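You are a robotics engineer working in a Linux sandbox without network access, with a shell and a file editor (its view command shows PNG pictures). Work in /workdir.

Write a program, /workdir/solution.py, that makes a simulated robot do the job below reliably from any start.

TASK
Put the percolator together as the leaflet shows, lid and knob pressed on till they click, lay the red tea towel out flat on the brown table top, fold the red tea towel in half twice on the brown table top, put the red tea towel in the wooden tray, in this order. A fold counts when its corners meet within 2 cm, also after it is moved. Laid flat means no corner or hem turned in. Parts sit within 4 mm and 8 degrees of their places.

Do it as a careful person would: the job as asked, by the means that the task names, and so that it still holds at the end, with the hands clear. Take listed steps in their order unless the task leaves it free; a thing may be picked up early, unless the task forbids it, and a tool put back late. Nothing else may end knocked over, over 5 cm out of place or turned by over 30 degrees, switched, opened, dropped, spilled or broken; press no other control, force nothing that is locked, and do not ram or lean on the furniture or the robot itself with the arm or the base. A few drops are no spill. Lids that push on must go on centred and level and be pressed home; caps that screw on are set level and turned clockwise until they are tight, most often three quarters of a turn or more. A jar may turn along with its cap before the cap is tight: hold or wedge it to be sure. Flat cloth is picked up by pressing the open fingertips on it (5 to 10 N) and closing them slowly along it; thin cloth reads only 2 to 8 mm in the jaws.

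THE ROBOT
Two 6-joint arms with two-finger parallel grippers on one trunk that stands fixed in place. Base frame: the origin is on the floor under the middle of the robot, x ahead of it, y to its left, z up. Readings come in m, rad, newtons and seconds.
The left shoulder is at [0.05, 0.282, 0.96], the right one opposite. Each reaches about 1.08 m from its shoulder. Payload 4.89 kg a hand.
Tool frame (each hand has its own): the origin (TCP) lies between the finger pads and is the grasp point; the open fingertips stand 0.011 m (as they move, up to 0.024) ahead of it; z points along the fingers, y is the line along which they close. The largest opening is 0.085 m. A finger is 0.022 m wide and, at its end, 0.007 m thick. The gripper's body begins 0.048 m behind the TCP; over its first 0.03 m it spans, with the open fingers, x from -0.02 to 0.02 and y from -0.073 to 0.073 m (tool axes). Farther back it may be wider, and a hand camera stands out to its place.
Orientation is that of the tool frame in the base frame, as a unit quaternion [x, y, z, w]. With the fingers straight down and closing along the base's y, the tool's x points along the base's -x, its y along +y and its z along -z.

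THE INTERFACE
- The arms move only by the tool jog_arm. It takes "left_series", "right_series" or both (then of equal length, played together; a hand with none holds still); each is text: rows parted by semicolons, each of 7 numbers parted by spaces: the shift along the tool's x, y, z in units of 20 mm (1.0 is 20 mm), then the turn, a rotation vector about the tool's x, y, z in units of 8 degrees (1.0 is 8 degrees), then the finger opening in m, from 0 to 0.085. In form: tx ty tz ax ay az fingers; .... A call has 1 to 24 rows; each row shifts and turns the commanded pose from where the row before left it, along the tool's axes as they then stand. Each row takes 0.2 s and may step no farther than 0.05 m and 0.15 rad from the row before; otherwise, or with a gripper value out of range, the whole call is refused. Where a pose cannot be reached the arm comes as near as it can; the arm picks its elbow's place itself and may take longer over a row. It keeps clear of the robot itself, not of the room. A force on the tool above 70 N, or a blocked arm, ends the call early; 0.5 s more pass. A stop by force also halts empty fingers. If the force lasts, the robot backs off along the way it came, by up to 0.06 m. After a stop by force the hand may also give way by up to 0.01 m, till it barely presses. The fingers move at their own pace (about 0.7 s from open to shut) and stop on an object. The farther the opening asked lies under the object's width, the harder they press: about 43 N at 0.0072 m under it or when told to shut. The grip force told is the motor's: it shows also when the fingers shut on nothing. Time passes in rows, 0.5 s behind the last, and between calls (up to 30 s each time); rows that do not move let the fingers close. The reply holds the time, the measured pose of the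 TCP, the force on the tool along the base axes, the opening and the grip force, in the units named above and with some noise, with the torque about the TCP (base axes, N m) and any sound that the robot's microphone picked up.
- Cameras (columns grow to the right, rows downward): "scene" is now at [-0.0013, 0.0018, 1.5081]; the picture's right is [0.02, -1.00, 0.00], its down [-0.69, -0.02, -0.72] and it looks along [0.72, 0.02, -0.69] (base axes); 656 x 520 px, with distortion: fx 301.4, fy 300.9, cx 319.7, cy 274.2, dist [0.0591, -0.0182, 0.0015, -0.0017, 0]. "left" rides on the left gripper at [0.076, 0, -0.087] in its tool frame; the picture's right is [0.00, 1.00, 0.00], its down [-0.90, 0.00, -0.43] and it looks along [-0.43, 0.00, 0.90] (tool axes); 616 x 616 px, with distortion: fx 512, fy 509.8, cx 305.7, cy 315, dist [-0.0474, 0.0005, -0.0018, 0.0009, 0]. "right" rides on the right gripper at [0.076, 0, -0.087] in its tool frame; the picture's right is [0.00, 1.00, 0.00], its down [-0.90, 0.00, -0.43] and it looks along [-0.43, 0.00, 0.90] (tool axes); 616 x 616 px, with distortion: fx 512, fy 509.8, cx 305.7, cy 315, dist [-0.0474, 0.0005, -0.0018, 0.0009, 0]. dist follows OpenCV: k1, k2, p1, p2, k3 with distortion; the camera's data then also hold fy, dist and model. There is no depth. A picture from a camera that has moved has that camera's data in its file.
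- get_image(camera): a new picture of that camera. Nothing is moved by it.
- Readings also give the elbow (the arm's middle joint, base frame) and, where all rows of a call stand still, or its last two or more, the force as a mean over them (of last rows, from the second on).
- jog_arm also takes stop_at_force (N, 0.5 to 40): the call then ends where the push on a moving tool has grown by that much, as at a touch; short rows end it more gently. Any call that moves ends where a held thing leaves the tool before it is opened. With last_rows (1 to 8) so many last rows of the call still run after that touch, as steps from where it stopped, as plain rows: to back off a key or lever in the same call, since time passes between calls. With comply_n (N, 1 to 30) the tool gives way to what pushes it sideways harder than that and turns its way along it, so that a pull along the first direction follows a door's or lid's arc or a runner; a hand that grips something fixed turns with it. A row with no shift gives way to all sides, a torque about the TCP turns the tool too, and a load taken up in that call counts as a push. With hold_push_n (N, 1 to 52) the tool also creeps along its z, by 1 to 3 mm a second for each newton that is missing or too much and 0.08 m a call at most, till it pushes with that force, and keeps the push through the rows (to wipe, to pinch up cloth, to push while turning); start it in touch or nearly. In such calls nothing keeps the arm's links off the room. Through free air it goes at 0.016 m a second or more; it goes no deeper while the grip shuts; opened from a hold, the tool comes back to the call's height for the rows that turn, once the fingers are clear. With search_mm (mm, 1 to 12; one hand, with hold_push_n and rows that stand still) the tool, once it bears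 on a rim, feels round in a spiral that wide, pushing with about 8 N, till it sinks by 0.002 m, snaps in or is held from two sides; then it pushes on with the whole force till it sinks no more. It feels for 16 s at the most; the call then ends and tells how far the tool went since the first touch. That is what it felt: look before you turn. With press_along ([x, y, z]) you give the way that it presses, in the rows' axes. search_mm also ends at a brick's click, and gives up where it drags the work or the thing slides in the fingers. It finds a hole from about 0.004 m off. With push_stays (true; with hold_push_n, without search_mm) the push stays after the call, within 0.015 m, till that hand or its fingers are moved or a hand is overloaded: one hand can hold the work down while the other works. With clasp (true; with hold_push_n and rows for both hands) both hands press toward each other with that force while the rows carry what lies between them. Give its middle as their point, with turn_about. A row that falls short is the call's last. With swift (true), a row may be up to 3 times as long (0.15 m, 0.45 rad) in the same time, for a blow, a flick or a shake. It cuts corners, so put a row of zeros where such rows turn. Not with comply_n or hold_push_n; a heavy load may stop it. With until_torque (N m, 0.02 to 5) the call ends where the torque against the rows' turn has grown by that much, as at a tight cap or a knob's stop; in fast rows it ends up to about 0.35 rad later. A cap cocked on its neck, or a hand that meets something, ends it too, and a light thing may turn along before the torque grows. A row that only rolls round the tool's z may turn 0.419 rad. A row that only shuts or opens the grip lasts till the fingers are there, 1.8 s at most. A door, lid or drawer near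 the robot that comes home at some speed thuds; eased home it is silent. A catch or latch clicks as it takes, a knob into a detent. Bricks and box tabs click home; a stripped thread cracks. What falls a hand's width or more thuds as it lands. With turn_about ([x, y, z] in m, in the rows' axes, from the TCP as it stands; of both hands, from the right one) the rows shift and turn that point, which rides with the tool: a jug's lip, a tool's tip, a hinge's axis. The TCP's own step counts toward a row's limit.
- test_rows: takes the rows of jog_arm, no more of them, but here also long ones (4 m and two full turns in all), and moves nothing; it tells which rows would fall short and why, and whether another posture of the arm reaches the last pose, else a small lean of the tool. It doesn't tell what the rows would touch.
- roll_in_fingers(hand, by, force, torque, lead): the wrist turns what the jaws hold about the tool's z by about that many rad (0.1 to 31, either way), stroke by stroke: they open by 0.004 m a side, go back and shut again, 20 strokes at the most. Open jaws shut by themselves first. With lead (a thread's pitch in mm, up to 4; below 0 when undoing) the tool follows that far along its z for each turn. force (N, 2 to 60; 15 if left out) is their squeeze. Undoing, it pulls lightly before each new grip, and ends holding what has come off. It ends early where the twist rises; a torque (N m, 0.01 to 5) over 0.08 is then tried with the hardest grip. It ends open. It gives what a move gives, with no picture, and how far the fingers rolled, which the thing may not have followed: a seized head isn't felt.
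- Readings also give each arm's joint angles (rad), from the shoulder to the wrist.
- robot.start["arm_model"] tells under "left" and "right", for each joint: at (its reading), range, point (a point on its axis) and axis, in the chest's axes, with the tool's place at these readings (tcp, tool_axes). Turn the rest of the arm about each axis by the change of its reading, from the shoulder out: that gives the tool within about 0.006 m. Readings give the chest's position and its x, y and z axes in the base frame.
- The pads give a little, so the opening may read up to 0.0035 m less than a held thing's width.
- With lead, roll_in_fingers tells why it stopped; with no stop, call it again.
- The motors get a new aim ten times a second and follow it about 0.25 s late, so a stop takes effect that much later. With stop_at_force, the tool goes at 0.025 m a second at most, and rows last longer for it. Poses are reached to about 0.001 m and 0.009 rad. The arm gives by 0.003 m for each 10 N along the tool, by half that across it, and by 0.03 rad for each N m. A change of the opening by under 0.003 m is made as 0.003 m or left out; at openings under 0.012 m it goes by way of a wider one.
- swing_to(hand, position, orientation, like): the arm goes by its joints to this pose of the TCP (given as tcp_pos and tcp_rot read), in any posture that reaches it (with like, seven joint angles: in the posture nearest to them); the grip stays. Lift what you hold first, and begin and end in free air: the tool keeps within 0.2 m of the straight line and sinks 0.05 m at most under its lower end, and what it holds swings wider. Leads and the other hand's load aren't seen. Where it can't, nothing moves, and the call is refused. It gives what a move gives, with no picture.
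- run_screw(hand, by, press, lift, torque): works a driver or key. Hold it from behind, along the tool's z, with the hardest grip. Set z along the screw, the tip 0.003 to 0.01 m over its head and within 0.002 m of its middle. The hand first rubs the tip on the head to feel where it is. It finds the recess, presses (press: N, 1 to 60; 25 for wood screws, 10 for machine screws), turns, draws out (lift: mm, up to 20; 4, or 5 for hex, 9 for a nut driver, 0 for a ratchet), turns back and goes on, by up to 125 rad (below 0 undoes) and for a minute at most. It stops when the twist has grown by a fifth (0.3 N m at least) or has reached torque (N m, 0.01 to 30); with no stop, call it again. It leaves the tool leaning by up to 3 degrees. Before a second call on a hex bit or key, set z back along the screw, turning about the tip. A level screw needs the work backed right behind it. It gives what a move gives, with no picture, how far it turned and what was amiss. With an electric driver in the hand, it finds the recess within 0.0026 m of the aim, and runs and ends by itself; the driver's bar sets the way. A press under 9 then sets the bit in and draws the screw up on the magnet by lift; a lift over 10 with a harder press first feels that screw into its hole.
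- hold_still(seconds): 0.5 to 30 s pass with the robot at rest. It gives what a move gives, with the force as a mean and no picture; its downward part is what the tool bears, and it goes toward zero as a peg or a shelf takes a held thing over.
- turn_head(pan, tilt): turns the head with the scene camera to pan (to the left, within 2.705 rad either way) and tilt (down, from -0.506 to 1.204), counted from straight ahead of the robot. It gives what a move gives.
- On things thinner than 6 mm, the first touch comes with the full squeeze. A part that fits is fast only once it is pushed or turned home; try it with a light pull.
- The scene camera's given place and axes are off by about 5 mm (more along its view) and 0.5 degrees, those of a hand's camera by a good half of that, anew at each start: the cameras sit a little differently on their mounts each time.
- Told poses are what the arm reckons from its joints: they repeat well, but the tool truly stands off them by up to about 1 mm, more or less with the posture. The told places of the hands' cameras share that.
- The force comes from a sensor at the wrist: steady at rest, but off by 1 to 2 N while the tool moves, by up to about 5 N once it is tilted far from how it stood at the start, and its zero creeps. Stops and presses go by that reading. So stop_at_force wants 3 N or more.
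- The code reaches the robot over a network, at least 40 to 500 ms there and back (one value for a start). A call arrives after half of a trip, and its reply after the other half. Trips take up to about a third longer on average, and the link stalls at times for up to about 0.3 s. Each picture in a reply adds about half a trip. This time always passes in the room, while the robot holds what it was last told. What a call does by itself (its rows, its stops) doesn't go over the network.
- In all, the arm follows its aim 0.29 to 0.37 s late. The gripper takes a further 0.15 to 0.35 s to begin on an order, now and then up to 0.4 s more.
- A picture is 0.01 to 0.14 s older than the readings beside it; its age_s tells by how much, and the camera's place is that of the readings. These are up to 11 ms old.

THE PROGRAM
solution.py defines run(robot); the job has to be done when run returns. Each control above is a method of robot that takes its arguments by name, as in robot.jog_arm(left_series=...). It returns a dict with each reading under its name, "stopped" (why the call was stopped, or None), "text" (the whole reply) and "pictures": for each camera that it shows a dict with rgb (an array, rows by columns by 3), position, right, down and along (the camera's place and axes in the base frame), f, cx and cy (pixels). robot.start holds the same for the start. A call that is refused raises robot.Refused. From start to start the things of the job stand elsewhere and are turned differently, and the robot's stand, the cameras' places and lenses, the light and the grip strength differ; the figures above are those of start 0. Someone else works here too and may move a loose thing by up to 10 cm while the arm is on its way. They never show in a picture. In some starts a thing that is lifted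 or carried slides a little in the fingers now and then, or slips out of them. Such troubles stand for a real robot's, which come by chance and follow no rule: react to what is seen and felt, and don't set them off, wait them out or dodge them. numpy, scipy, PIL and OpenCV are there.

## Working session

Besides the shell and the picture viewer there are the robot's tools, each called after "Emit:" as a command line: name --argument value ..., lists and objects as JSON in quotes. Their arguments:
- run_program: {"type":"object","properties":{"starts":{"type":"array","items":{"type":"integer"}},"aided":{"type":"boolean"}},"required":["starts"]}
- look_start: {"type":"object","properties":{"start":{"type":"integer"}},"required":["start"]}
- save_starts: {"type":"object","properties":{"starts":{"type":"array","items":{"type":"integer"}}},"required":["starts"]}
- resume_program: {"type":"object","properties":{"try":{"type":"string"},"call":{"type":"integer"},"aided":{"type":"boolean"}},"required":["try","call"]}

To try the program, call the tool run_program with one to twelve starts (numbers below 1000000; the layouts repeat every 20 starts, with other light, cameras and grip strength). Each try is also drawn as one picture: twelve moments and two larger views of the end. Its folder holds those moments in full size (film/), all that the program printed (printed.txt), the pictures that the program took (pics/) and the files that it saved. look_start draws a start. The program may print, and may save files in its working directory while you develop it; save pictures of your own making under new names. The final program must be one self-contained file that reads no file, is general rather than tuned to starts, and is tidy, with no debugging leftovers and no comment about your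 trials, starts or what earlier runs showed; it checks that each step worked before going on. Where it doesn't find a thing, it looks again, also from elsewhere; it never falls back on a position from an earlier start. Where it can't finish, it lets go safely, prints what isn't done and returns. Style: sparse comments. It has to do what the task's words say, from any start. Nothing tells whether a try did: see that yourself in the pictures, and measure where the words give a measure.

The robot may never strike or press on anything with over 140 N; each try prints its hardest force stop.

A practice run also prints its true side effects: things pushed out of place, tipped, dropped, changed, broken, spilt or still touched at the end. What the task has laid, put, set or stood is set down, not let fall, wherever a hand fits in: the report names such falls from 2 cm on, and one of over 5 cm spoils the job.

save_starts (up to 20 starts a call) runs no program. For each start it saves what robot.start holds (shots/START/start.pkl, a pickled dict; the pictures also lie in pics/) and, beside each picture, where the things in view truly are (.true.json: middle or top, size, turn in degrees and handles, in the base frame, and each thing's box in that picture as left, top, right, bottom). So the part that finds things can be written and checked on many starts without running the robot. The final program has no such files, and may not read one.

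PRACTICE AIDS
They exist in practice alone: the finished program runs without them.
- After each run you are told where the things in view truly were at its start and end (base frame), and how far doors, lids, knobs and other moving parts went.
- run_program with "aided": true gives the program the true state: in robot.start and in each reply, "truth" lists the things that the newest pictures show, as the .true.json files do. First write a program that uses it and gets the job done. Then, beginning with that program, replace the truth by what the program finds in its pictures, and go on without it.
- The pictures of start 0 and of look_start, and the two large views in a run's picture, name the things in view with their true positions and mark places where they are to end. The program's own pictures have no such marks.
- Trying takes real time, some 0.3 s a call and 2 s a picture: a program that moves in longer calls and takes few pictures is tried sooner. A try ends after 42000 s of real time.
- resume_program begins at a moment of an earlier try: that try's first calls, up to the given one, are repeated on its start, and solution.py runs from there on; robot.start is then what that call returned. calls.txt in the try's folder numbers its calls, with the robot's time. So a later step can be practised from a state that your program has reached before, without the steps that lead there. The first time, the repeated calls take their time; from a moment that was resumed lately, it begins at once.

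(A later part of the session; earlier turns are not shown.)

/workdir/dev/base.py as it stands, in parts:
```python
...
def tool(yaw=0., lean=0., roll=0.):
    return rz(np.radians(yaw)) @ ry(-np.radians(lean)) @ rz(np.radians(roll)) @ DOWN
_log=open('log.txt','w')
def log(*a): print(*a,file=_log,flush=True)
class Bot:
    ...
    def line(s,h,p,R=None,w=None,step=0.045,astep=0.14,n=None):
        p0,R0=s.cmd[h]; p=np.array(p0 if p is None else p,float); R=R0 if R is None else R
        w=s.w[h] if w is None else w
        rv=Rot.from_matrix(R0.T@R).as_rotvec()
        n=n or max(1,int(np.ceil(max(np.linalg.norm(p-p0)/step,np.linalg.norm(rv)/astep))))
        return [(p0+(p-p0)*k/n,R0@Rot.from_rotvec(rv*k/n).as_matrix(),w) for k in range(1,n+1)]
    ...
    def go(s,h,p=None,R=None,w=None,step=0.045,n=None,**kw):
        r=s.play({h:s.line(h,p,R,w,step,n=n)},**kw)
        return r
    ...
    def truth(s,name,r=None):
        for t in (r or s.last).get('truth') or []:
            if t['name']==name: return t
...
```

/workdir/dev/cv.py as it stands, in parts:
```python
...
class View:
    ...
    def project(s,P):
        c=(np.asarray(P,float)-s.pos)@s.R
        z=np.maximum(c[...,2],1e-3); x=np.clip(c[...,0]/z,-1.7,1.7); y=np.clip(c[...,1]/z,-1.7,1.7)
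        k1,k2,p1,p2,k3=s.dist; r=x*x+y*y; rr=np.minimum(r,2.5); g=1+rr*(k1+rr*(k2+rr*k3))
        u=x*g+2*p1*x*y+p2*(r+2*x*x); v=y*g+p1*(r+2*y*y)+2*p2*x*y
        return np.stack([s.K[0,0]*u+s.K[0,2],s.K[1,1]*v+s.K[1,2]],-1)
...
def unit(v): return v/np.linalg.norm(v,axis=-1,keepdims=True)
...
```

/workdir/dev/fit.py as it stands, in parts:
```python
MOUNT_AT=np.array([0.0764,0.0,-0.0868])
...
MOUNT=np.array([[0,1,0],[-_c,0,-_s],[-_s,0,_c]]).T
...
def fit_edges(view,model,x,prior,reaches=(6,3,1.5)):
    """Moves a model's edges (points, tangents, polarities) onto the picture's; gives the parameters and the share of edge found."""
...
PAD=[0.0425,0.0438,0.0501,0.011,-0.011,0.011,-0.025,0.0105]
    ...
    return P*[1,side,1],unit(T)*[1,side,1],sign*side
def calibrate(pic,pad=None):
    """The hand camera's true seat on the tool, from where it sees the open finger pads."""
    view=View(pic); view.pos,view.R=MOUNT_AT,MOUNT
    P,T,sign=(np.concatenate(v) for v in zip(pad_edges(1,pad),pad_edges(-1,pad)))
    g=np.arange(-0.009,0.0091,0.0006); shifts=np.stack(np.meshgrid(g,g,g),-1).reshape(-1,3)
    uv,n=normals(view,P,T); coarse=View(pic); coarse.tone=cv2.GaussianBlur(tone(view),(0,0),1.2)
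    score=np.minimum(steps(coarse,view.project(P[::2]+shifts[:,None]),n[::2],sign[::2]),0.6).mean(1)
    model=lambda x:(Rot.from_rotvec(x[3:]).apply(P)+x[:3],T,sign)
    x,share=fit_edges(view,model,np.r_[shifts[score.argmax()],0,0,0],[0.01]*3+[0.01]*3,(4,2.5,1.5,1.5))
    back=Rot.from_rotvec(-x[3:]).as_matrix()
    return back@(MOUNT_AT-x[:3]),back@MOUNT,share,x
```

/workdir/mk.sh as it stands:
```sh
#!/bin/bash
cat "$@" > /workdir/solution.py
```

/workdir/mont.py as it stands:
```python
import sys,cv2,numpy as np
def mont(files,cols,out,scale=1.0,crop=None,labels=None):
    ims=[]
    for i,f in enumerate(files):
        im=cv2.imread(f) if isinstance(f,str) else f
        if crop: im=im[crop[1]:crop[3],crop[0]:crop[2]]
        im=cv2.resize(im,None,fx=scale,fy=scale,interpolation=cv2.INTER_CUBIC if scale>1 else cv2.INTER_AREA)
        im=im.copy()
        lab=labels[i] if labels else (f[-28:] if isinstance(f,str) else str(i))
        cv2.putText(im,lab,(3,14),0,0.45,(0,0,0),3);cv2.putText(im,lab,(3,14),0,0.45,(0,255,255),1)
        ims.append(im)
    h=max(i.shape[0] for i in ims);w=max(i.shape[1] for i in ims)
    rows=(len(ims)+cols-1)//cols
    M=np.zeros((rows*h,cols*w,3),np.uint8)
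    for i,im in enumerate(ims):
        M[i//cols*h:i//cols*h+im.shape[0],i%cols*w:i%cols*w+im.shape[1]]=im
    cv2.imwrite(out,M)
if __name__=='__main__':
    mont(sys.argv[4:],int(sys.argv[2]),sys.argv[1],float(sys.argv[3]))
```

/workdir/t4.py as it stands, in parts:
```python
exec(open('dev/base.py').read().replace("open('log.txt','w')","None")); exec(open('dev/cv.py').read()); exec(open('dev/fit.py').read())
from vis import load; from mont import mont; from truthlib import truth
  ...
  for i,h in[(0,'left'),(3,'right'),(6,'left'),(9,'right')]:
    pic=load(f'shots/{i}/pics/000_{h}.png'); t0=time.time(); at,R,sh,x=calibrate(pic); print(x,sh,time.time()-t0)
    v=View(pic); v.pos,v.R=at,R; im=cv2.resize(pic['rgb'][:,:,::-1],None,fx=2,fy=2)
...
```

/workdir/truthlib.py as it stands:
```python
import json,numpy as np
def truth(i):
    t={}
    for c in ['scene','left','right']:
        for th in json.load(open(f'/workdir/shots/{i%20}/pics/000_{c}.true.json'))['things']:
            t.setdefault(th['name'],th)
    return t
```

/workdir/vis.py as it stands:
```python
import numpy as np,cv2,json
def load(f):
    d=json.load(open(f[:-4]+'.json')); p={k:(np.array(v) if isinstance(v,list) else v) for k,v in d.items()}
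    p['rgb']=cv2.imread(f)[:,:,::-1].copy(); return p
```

View /workdir/v/a.png

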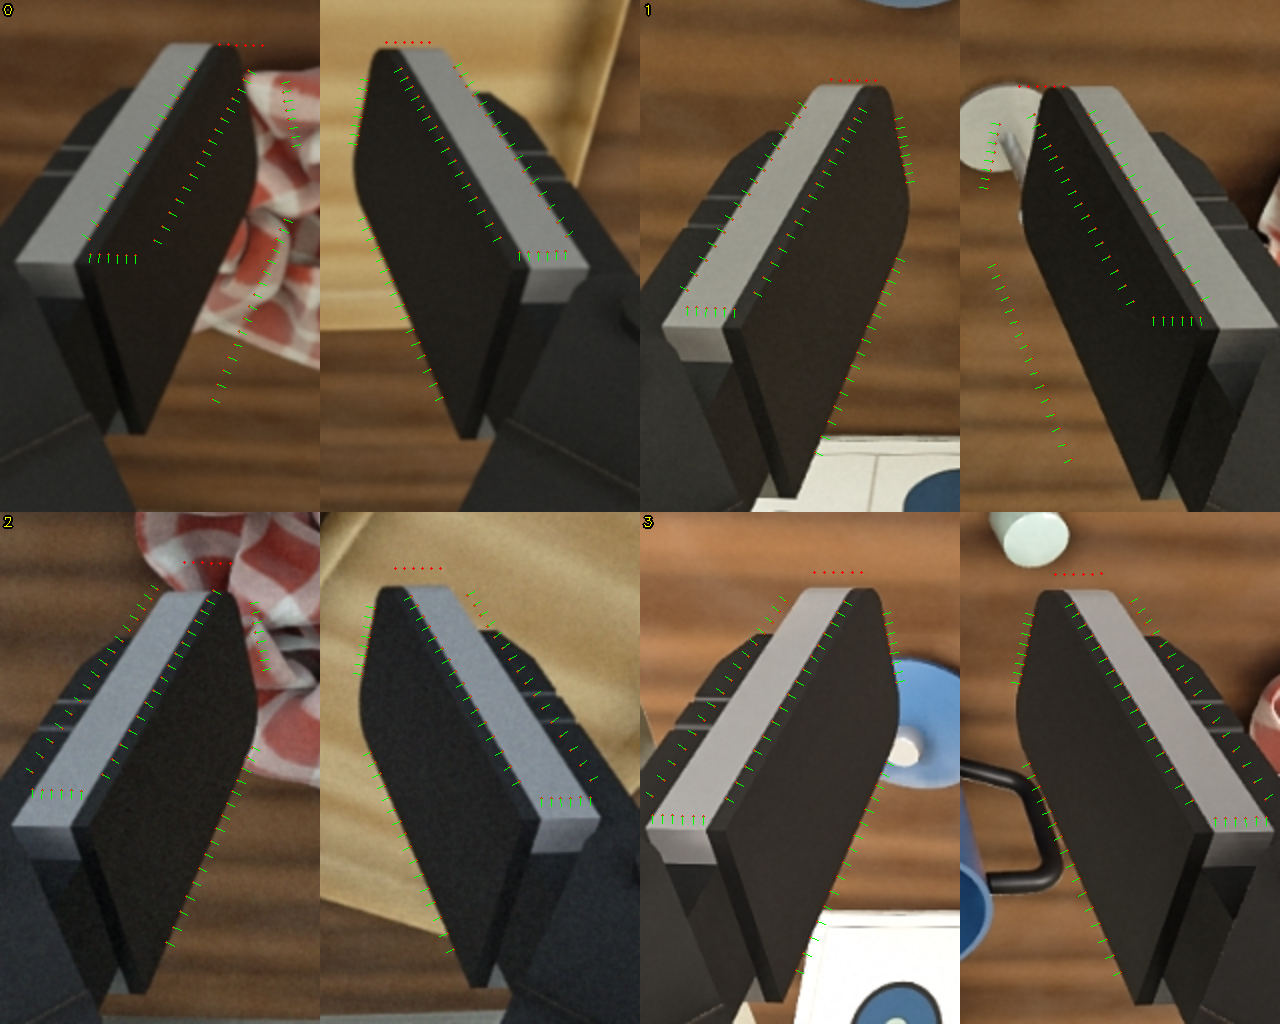

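```bash
cd /workdir; cat > t5.py <<'E'
exec(open('dev/base.py').read().replace("open('log.txt','w')","None")); exec(open('dev/cv.py').read()); exec(open('dev/fit.py').read())
from vis import load; from mont import mont
pic=load('shots/9/pics/000_right.png'); im=cv2.resize(pic['rgb'][370:616,0:170,::-1],None,fx=4,fy=4,interpolation=cv2.INTER_CUBIC)
im2=cv2.resize(pic['rgb'][370:616,446:616,::-1],None,fx=4,fy=4,interpolation=cv2.INTER_CUBIC)
for I,x0 in((im,0),(im2,446)):
  for x in range(0,170,20): cv2.putText(I,str(x+x0),(x*4,12),0,0.4,(0,255,255)); cv2.line(I,(x*4+2,14),(x*4+2,22),(0,255,255))
  for y in range(10,246,20): cv2.putText(I,str(y+370),(0,y*4),0,0.4,(0,255,255)); cv2.line(I,(0,y*4+2),(10,y*4+2),(0,255,255))
cv2.imwrite('v/a.png',np.hstack([im,im2]))
v=View(pic); v.pos,v.R=MOUNT_AT,MOUNT; print(v.K,v.dist)
for y in(0.0425,0.0438,0.0501):
  for z in (0.011,-0.0265): print(y,z,v.project(np.array([[0.011,-y,z],[0.011,y,z],[-0.011,-y,z],[-0.011,y,z]])).round(1).tolist())
E
python t5.py
```

```text
[[512.    0.  305.7]
 [  0.  509.8 315. ]
 [  0.    0.    1. ]] [-0.0474  0.0005 -0.0018  0.0009  0.    ]
0.0425 0.011 [[120.5, 388.5], [491.3, 388.6], [134.9, 462.3], [476.9, 462.5]]
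0.0425 -0.0265 [[48.3, 514.4], [564.0, 514.8], [76.3, 599.5], [536.0, 600.0]]
0.0438 0.011 [[114.9, 388.5], [496.9, 388.6], [129.7, 462.2], [482.1, 462.4]]
0.0438 -0.0265 [[40.6, 514.2], [571.7, 514.6], [69.4, 599.3], [542.9, 599.8]]
0.0501 0.011 [[87.9, 388.3], [524.0, 388.4], [104.8, 461.9], [507.2, 462.1]]
0.0501 -0.0265 [[3.8, 513.3], [608.8, 513.7], [36.4, 598.2], [576.2, 598.8]]
```

View /workdir/v/a.png

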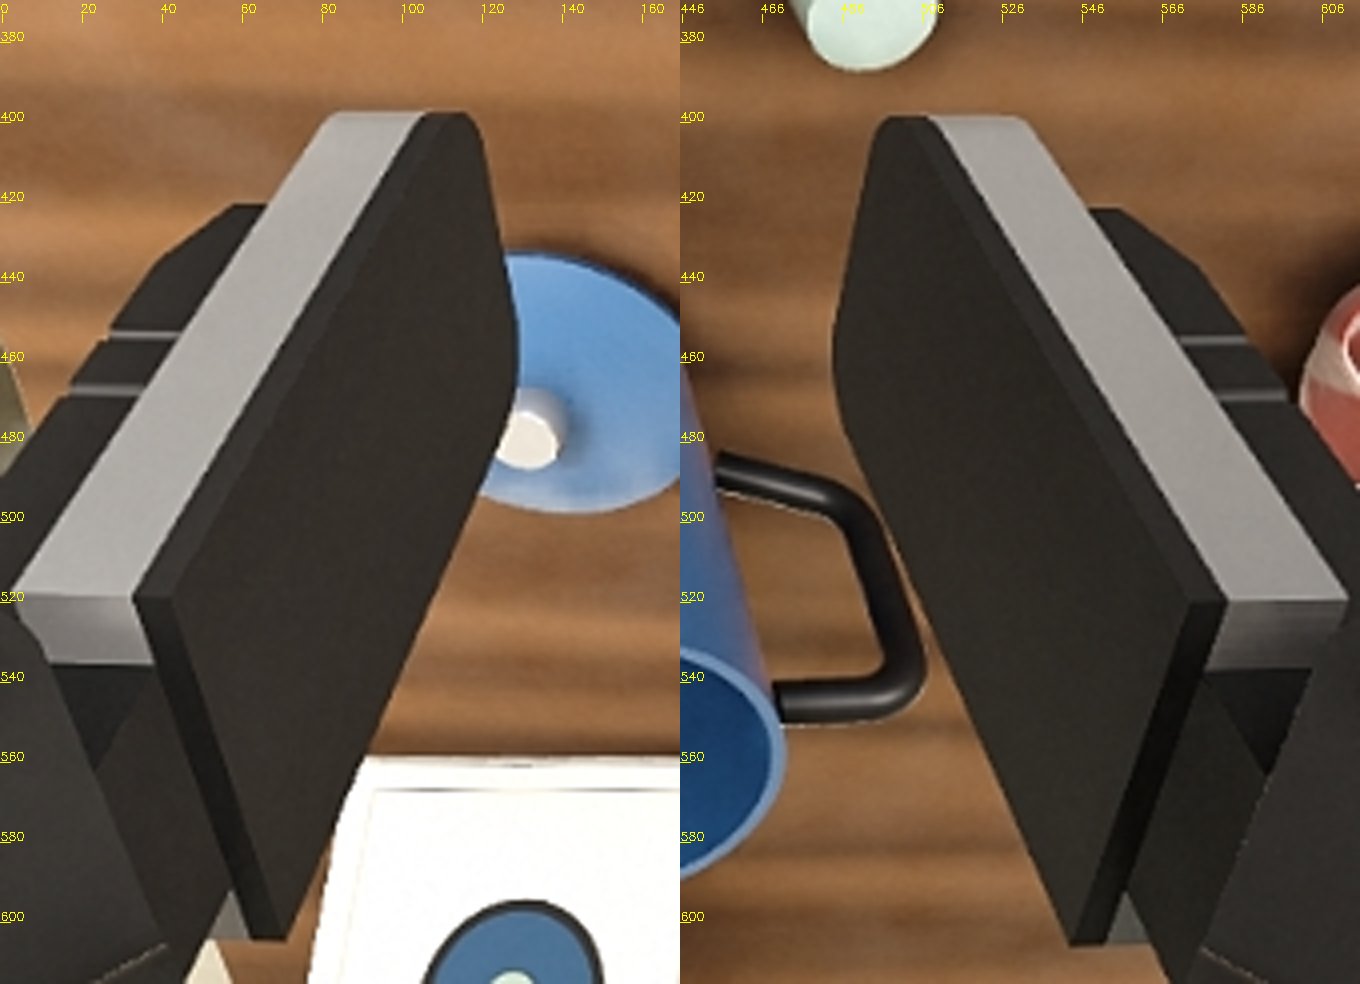

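```bash
cd /workdir; python - <<'E'
s=open('dev/fit.py').read()
i=s.index('PAD=[')
s=s[:i]+'''PAD=[0.0425,0.0440,0.0491,0.011,-0.011,0.011,-0.0265,0.0094]
def pad_edges(side,pad=None):
    face,joint,back,near,far,tip,heel,nose=PAD if pad is None else pad
    lines=[((near,joint,heel+0.002),(near,joint,tip-0.007),1,16),((near,back,tip-0.007),(near,back,heel+0.002),0,16),
           ((far,face,heel+0.002),(far,face,tip-0.007),1,16),((far+0.006,face,tip),(near-0.006,face,tip),1,8),
           ((near,back-0.001,heel),(near,joint+0.001,heel),1,8),((near-0.001,face+0.001,nose),(near-0.001,back-0.001,nose),0,8)]
    P=np.vstack([np.linspace(a,b,n) for a,b,_,n in lines]); T=np.vstack([[np.subtract(b,a)]*n for a,b,_,n in lines])
    sign=np.concatenate([[s]*n for _,_,s,n in lines])
    return P*[1,side,1],unit(T)*[1,side,1],sign*side
'''+s[s.index('def calibrate'):]
open('dev/fit.py','w').write(s)
E
python t4.py
```

```text
[ 76.442    0.0217 -86.7513] [-0.0118  0.0279 -0.0244]
[ 0.0023 -0.0013  0.0023 -0.     -0.0002  0.0055] 0.6458333333333334 0.6401634216308594
[-0.0001  0.0011 -0.0023  0.0007 -0.0035  0.002 ] 0.6597222222222222 0.3773529529571533
[-0.0003 -0.001  -0.0001  0.005  -0.0002 -0.0048] 0.6388888888888888 0.3720521926879883
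[ 0.0013  0.0002 -0.0025  0.0008 -0.0013  0.0029] 0.6388888888888888 0.4206256866455078
```

View /workdir/v/a.png

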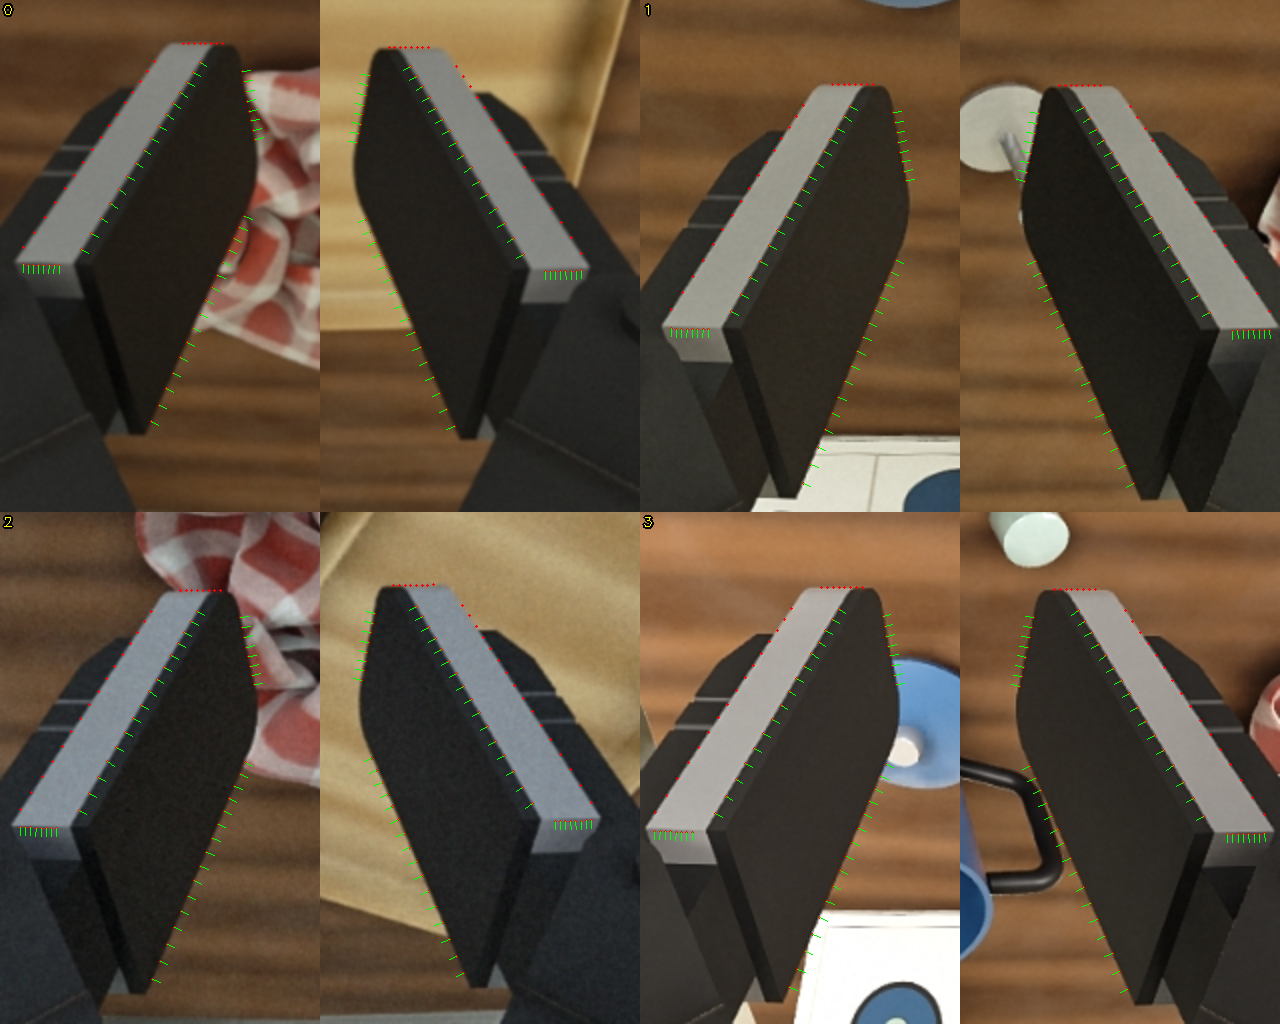

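```bash
cd /workdir; sed -i 's/(near,joint,tip-0.007),1,16)/(near,joint,tip-0.007),-1,16)/; s/(near,joint+0.001,heel),1,8)/(near,joint+0.001,heel),-1,8)/' dev/fit.py
cat > t5.py <<'E'
exec(open('dev/base.py').read().replace("open('log.txt','w')","None")); exec(open('dev/cv.py').read()); exec(open('dev/fit.py').read())
from vis import load
pics=[load(f'shots/{i}/pics/000_{h}.png') for i in range(20) for h in('left','right')]
X=[]
for p in pics:
    at,R,sh,x=calibrate(p); X.append(np.r_[x*1000,sh])
X=np.array(X); print(X.round(2)); print(X.mean(0),X.std(0))
# per-image pad fit with pose
D=[]
for p,x in zip(pics,X):
    v=View(p); v.pos,v.R=MOUNT_AT,MOUNT
    def model(y):
        P,T,sign=(np.concatenate(q) for q in zip(pad_edges(1,y[6:]),pad_edges(-1,y[6:])))
        return Rot.from_rotvec(y[3:6]).apply(P)+y[:3],T,sign
    y,sh=fit_edges(v,model,np.r_[x[:6]/1000,PAD],[0.01]*3+[0.003]*3+[1e-6,1e-3,1e-3,1e-6,1e-3,1e-3,1e-6,1e-3],(2.5,1.5,1.5))
    D.append(np.r_[y*1000,sh])
D=np.array(D); print(D.mean(0).round(2),D.std(0).round(2))
E
python t5.py; python - <<'E'
import json
d=json.load(open('/workdir/shots/0/pics/000_right.true.json')); print([k for k in d])
E
```

```text
[[  2.17  -1.3    2.49  -0.45  -5.29   4.97   0.98]
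 [  2.29   0.92   1.68  -1.95  -2.61   3.71   0.98]
 [ -2.42   2.62  -1.84   1.02  -4.05  -0.99   0.94]
 [ -1.39  -2.97  -1.01  -0.08  -5.44   0.92   0.96]
 [  3.62   1.26  -1.27   2.8   -0.88  -0.27   0.99]
 [ -0.78   2.16  -0.32   1.99  -5.46  -2.39   0.97]
 [ -1.5   -1.72   4.13   2.94  -4.86  -6.91   0.99]
 [ -0.04   1.1   -2.15   0.95  -4.93   2.62   0.97]
 [ -1.06   0.83   5.2   -0.59  -2.51   1.11   0.98]
 [  0.43   2.39   2.2   -5.46  -4.81   0.32   0.94]
 [  1.34  -0.04   1.12   4.88  -1.12  -2.27   0.98]
 [ -1.29  -1.33   1.22  -3.81  -1.23   2.26   0.97]
 [ -0.31  -1.02  -0.01   4.91  -3.23  -6.11   0.97]
 [  0.73  -0.62   2.27  -1.16  -3.85   1.11   0.95]
 [  2.43  -0.82   2.64   0.89  -7.3   -2.04   0.98]
 [ -1.82  -1.42   1.74   1.    -5.38   7.31   0.98]
 [  3.86   0.76  -5.34  -2.56 -11.92   0.7    0.9 ]
 [  1.93  -2.53  -5.77   1.66  -3.02  -1.32   0.95]
 [  2.94  -0.41   0.71   1.91  -0.72  -1.4    0.97]
 [  1.32   0.2   -2.31   0.9   -0.8    3.23   0.95]
 [  0.23   0.41  -1.38  -1.38  -7.31  -2.03   0.97]
 [  0.41  -3.38  -1.29  -3.74  -4.29   3.71   0.93]
 [ -2.74  -1.05  -0.5    3.13  -1.07   1.07   0.98]
 [ -1.68   0.08  -2.33   2.09  -2.19   0.48   0.99]
 [ -1.21  -1.27   1.93   0.29  -4.14   5.63   0.92]
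 [ -0.06  -1.42  -0.47   3.95  -5.5    3.89   0.92]
 [ -0.11   1.09   2.32  -7.29  -7.48   1.14   0.94]
 [ -0.74   0.09  -0.06   4.03  -6.25   1.93   0.97]
 [  3.22   2.95  -6.1    2.5   -4.25   0.54   0.96]
 [ -0.39   4.33  -0.81  -2.26  -1.67  -3.96   0.94]
 [ -1.1   -0.99  -3.78   3.71  -2.12   0.3    0.94]
 [  1.51  -0.93  -0.51   0.69  -5.74  -1.53   0.99]
 [  4.26  -2.31   0.43   4.57   0.77   3.97   0.94]
 [ -2.58  -0.38   7.2    3.91  -3.98  -0.28   0.93]
 [  1.11   0.01  -3.74  -0.37 -10.08   0.16   0.92]
 [  1.93  -1.61  -2.3    1.53   2.28   2.6    0.96]
 [  2.58  -1.26  -0.58   0.94  -4.4   -0.52   0.97]
 [ -3.47   0.76   2.08   0.9   -5.06   1.17   0.92]
 [  1.3    0.23  -0.45  -0.16  -4.1    2.18   0.95]
 [ -2.03   1.29  -5.62  -0.53  -6.52  -1.23   0.93]]
[ 0.3217 -0.1318 -0.2645  0.6577 -4.0627  0.5939  0.9564] [1.9626 1.6294 2.8737 2.7386 2.7254 2.868  0.0229]
[  0.33  -0.13  -0.23   0.64  -3.18   0.51  42.5   43.97  49.09  11.   -10.86  10.93 -26.5    9.13   0.98] [1.96 1.62 2.85 2.78 2.74 3.1  0.   0.06 0.03 0.   0.05 0.04 0.   0.09 0.02]
['time_s', 'things']
```

```bash
cd /workdir; sed -i 's/^PAD=.*/PAD=[0.0425,0.04397,0.04909,0.011,-0.01086,0.01093,-0.0265,0.00913]/' dev/fit.py
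cat > dev/e6.py <<'E'
def run(robot):
    b=Bot(robot); h='right'
    T={t['name']:t for t in robot.start['truth']}
    pot=np.array(T['percolator pot']['centre'])
    for name in['pump stem','grounds basket','spreader disc','percolator lid','lid knob']:
        c=np.array(T[name]['centre']); yaw=np.degrees(np.arctan2(c[1]+0.42,c[0]-0.06))
        b.go(h,[c[0]-0.02,c[1],0.95],tool(yaw,10),0.085)
        top=T[name]['foot_top_z'][1]
        b.go(h,[c[0],c[1],top+0.03],tool(yaw,10)); b.pic(h)
        if c[0]<0.8:
            b.go(h,[c[0],c[1],top+0.07],tool(yaw,-20)); b.pic(h)
            b.go(h,[c[0]-0.02,c[1],c[2]+0.02],tool(yaw,45)); b.pic(h)
        b.go(h,[c[0]-0.02,c[1],0.95],tool(yaw,10))
    b.go(h,[pot[0]+0.02,pot[1],0.97],tool(0,0)); b.pic(h)
    b.go(h,[pot[0]+0.04,pot[1],0.93],tool(0,0)); b.pic(h)
    b.go(h,[pot[0]-0.0,pot[1],0.95],tool(0,20,100)); b.pic(h)
    b.go(h,[pot[0]-0.03,pot[1],0.92],tool(0,60,0)); b.pic(h)
E
./mk.sh dev/base.py dev/e6.py
python - <<'E'
from truthlib import truth
for i in range(20):
    t=truth(i); print(i,' '.join('%s(%.2f,%.2f)'%(k.split()[-1][:4],*t[k]['centre'][:2]) for k in ['percolator pot','pump stem','grounds basket','spreader disc','percolator lid','lid knob'] if k in t), t['percolator pot']['yaw'], t['percolator pot']['size'],t['pump stem']['size'],t['grounds basket']['size'],t['percolator lid']['size'])
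E
```

```text
0 pot(0.92,-0.20) stem(0.71,-0.25) bask(0.95,-0.40) disc(0.66,-0.01) lid(0.71,-0.37) knob(0.92,-0.32) 0.0 [0.17, 0.1, 0.125] [0.05, 0.05, 0.116] [0.058, 0.057, 0.038] [0.089, 0.089, 0.029]
1 pot(0.89,-0.15) stem(0.68,-0.37) bask(0.73,-0.15) disc(0.72,-0.06) lid(0.93,-0.35) knob(0.68,-0.25) 15.0 [0.17, 0.1, 0.125] [0.05, 0.05, 0.116] [0.058, 0.057, 0.038] [0.089, 0.089, 0.029]
2 pot(0.85,-0.16) stem(0.79,-0.31) bask(0.67,-0.34) disc(0.73,-0.12) lid(0.77,-0.41) knob(0.69,-0.25) 73.0 [0.17, 0.1, 0.125] [0.05, 0.05, 0.116] [0.058, 0.057, 0.038] [0.089, 0.089, 0.029]
3 pot(0.93,-0.19) stem(0.80,-0.07) bask(0.89,-0.33) disc(0.70,-0.06) lid(0.69,-0.38) knob(0.81,-0.16) -78.0 [0.17, 0.1, 0.125] [0.05, 0.05, 0.116] [0.058, 0.057, 0.038] [0.089, 0.089, 0.029]
4 pot(0.92,-0.20) stem(0.78,-0.19) bask(0.68,-0.15) disc(0.78,-0.07) lid(0.92,-0.33) knob(0.69,-0.06) 0.0 [0.17, 0.1, 0.125] [0.05, 0.05, 0.116] [0.058, 0.057, 0.038] [0.089, 0.089, 0.029]
5 pot(0.89,-0.17) stem(0.78,-0.29) bask(0.84,-0.38) disc(0.78,-0.12) lid(0.66,-0.33) knob(0.96,-0.41) 92.0 [0.17, 0.1, 0.125] [0.05, 0.05, 0.116] [0.058, 0.057, 0.038] [0.089, 0.089, 0.029]
6 pot(0.79,-0.19) stem(0.78,-0.06) bask(0.90,-0.38) disc(0.67,-0.30) lid(0.73,-0.41) knob(0.66,0.02) 5.0 [0.17, 0.1, 0.125] [0.05, 0.05, 0.116] [0.058, 0.057, 0.038] [0.089, 0.089, 0.029]
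7 pot(0.89,-0.16) stem(0.79,-0.40) bask(0.75,-0.07) disc(0.88,-0.39) lid(0.75,-0.27) knob(0.76,-0.15) 98.0 [0.17, 0.1, 0.125] [0.05, 0.05, 0.116] [0.058, 0.057, 0.038] [0.089, 0.089, 0.029]
8 pot(0.87,-0.25) stem(0.71,-0.26) bask(0.88,-0.37) disc(0.79,-0.06) lid(0.70,-0.41) knob(0.89,-0.12) -1.0 [0.17, 0.1, 0.125] [0.05, 0.05, 0.116] [0.058, 0.057, 0.038] [0.089, 0.089, 0.029]
9 pot(0.88,-0.14) stem(0.67,-0.38) bask(0.83,-0.28) disc(0.72,-0.27) lid(0.87,-0.43) knob(0.75,-0.07) 93.0 [0.17, 0.1, 0.125] [0.05, 0.05, 0.116] [0.058, 0.057, 0.038] [0.089, 0.089, 0.029]
10 pot(0.89,-0.21) stem(0.82,-0.08) bask(0.92,-0.44) disc(0.68,-0.08) lid(0.68,-0.29) knob(0.66,-0.20) -3.0 [0.17, 0.1, 0.125] [0.05, 0.05, 0.116] [0.058, 0.057, 0.038] [0.089, 0.089, 0.029]
11 pot(0.92,-0.18) stem(0.91,-0.45) bask(0.69,-0.08) disc(0.77,-0.21) lid(0.70,-0.34) knob(0.87,-0.35) -97.0 [0.17, 0.1, 0.125] [0.05, 0.05, 0.116] [0.058, 0.057, 0.038] [0.089, 0.089, 0.029]
12 pot(0.91,-0.16) stem(0.94,-0.29) bask(0.79,-0.29) disc(0.75,-0.18) lid(0.68,-0.29) knob(0.85,-0.39) -8.0 [0.17, 0.1, 0.125] [0.05, 0.05, 0.116] [0.058, 0.057, 0.038] [0.089, 0.089, 0.029]
13 pot(0.84,-0.10) stem(0.88,0.01) bask(0.67,-0.21) disc(0.84,-0.29) lid(0.68,-0.07) knob(0.69,-0.29) -6.0 [0.17, 0.1, 0.125] [0.05, 0.05, 0.116] [0.058, 0.057, 0.038] [0.089, 0.089, 0.029]
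14 pot(0.90,-0.19) stem(0.80,-0.06) bask(0.86,-0.37) disc(0.70,-0.04) lid(0.71,-0.29) knob(0.88,-0.08) -12.0 [0.17, 0.1, 0.125] [0.05, 0.05, 0.116] [0.058, 0.057, 0.038] [0.089, 0.089, 0.029]
15 pot(0.80,-0.20) stem(0.66,0.05) bask(0.89,-0.45) disc(0.69,-0.05) lid(0.72,-0.39) knob(0.67,-0.21) 174.0 [0.17, 0.1, 0.125] [0.05, 0.05, 0.116] [0.058, 0.057, 0.038] [0.089, 0.089, 0.029]
16 pot(0.82,-0.12) stem(0.65,-0.08) bask(0.79,-0.27) disc(0.90,-0.37) lid(0.67,-0.26) knob(0.77,-0.41) -7.0 [0.17, 0.1, 0.125] [0.05, 0.05, 0.116] [0.058, 0.057, 0.038] [0.089, 0.089, 0.029]
17 pot(0.89,-0.14) stem(0.92,-0.36) bask(0.71,-0.09) disc(0.74,-0.25) lid(0.68,-0.37) knob(0.90,-0.29) -147.0 [0.17, 0.1, 0.125] [0.05, 0.05, 0.116] [0.058, 0.057, 0.038] [0.089, 0.089, 0.029]
18 pot(0.90,-0.14) stem(0.89,-0.41) bask(0.67,-0.03) disc(0.75,-0.06) lid(0.69,-0.28) knob(0.75,-0.14) 59.0 [0.17, 0.1, 0.125] [0.05, 0.05, 0.116] [0.058, 0.057, 0.038] [0.089, 0.089, 0.029]
19 pot(0.89,-0.13) stem(0.74,-0.31) bask(0.65,-0.23) disc(0.74,-0.07) lid(0.90,-0.37) knob(0.82,-0.27) -76.0 [0.17, 0.1, 0.125] [0.05, 0.05, 0.116] [0.058, 0.057, 0.038] [0.089, 0.089, 0.029]
```

```bash
cd /workdir; python - <<'E'
s=open('dev/e6.py').read()
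s=s.replace("b.go(h,[c[0]-0.02,c[1],c[2]+0.02],tool(yaw,45)); b.pic(h)","b.go(h,[c[0]-0.01,c[1],top+0.06],tool(yaw,35)); b.go(h,[c[0]-0.02,c[1],max(0.79,c[2]+0.02)]); b.pic(h)")
s=s.replace("b.go(h,[pot[0]-0.03,pot[1],0.92],tool(0,60,0))","b.go(h,[pot[0]-0.08,pot[1],0.95],tool(0,20,0)); b.go(h,[pot[0]-0.12,pot[1],0.89],tool(0,35,0))")
open('dev/e6.py','w').write(s)
E
./mk.sh dev/base.py dev/e6.py
```

```text
(no output)
```

Emit:
run_program --starts '[2]' --aided true

```text
start 2: the program ran to its end; ended at 79 s after 54 calls; force stops 0; side effects: none; picture: runs/007_start2/film.png
truly, at the start (base frame, m): percolator pot middle [0.853, -0.156, 0.802], turned 73.0 degrees; pump stem middle [0.789, -0.314, 0.798], turned -2.0 degrees; grounds basket middle [0.666, -0.345, 0.759], turned -71.0 degrees; spreader disc middle [0.729, -0.121, 0.747], turned 3.0 degrees; percolator lid middle [0.767, -0.409, 0.754], turned 93.0 degrees; lid knob middle [0.695, -0.249, 0.753], turned 179.0 degrees; red tea towel middle [0.868, 0.134, 0.762], its own corners [[0.782, 0.153, 0.741], [0.883, 0.175, 0.741], [1.019, 0.17, 0.742], [0.856, 0.062, 0.741]], 21% lying open; wooden tray inside top [0.845, 0.449, 0.744], turned -118.0 degrees
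truly, at the end (base frame, m): percolator pot middle [0.853, -0.156, 0.802], turned 73.0 degrees; pump stem middle [0.789, -0.314, 0.798], turned -2.0 degrees; grounds basket middle [0.666, -0.345, 0.759], turned -71.0 degrees; spreader disc middle [0.729, -0.121, 0.747], turned 3.0 degrees; percolator lid middle [0.767, -0.409, 0.754], turned 93.0 degrees; lid knob middle [0.695, -0.249, 0.753], turned 179.0 degrees; red tea towel middle [0.868, 0.134, 0.762], its own corners [[0.782, 0.153, 0.741], [0.883, 0.175, 0.741], [1.019, 0.17, 0.742], [0.856, 0.062, 0.741]], 21% lying open; wooden tray inside top [0.845, 0.449, 0.744], turned -118.0 degrees; leaflet middle [1.114, -0.295, 0.873], turned -88.0 degrees
```

```bash
cd /workdir; ls runs/007_start2/pics/*.png | tr '\n' ' '; f=($(ls runs/007_start2/pics/*right.png | tail -n +2)); python mont.py v/a.png 3 0.8 ${f[@]:0:9}; python mont.py v/b.png 3 0.8 ${f[@]:9:10}; cat runs/007_start2/log.txt
```

```text
runs/007_start2/pics/000_left.png runs/007_start2/pics/000_right.png runs/007_start2/pics/000_scene.png runs/007_start2/pics/003_right.png runs/007_start2/pics/006_right.png runs/007_start2/pics/009_right.png runs/007_start2/pics/014_right.png runs/007_start2/pics/017_right.png runs/007_start2/pics/020_right.png runs/007_start2/pics/025_right.png runs/007_start2/pics/028_right.png runs/007_start2/pics/032_right.png runs/007_start2/pics/037_right.png runs/007_start2/pics/039_right.png runs/007_start2/pics/043_right.png runs/007_start2/pics/048_right.png runs/007_start2/pics/050_right.png runs/007_start2/pics/054_right.png runs/007_start2/pics/058_right.png runs/007_start2/pics/060_right.png runs/007_start2/pics/063_right.png runs/007_start2/pics/067_right.png 
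```

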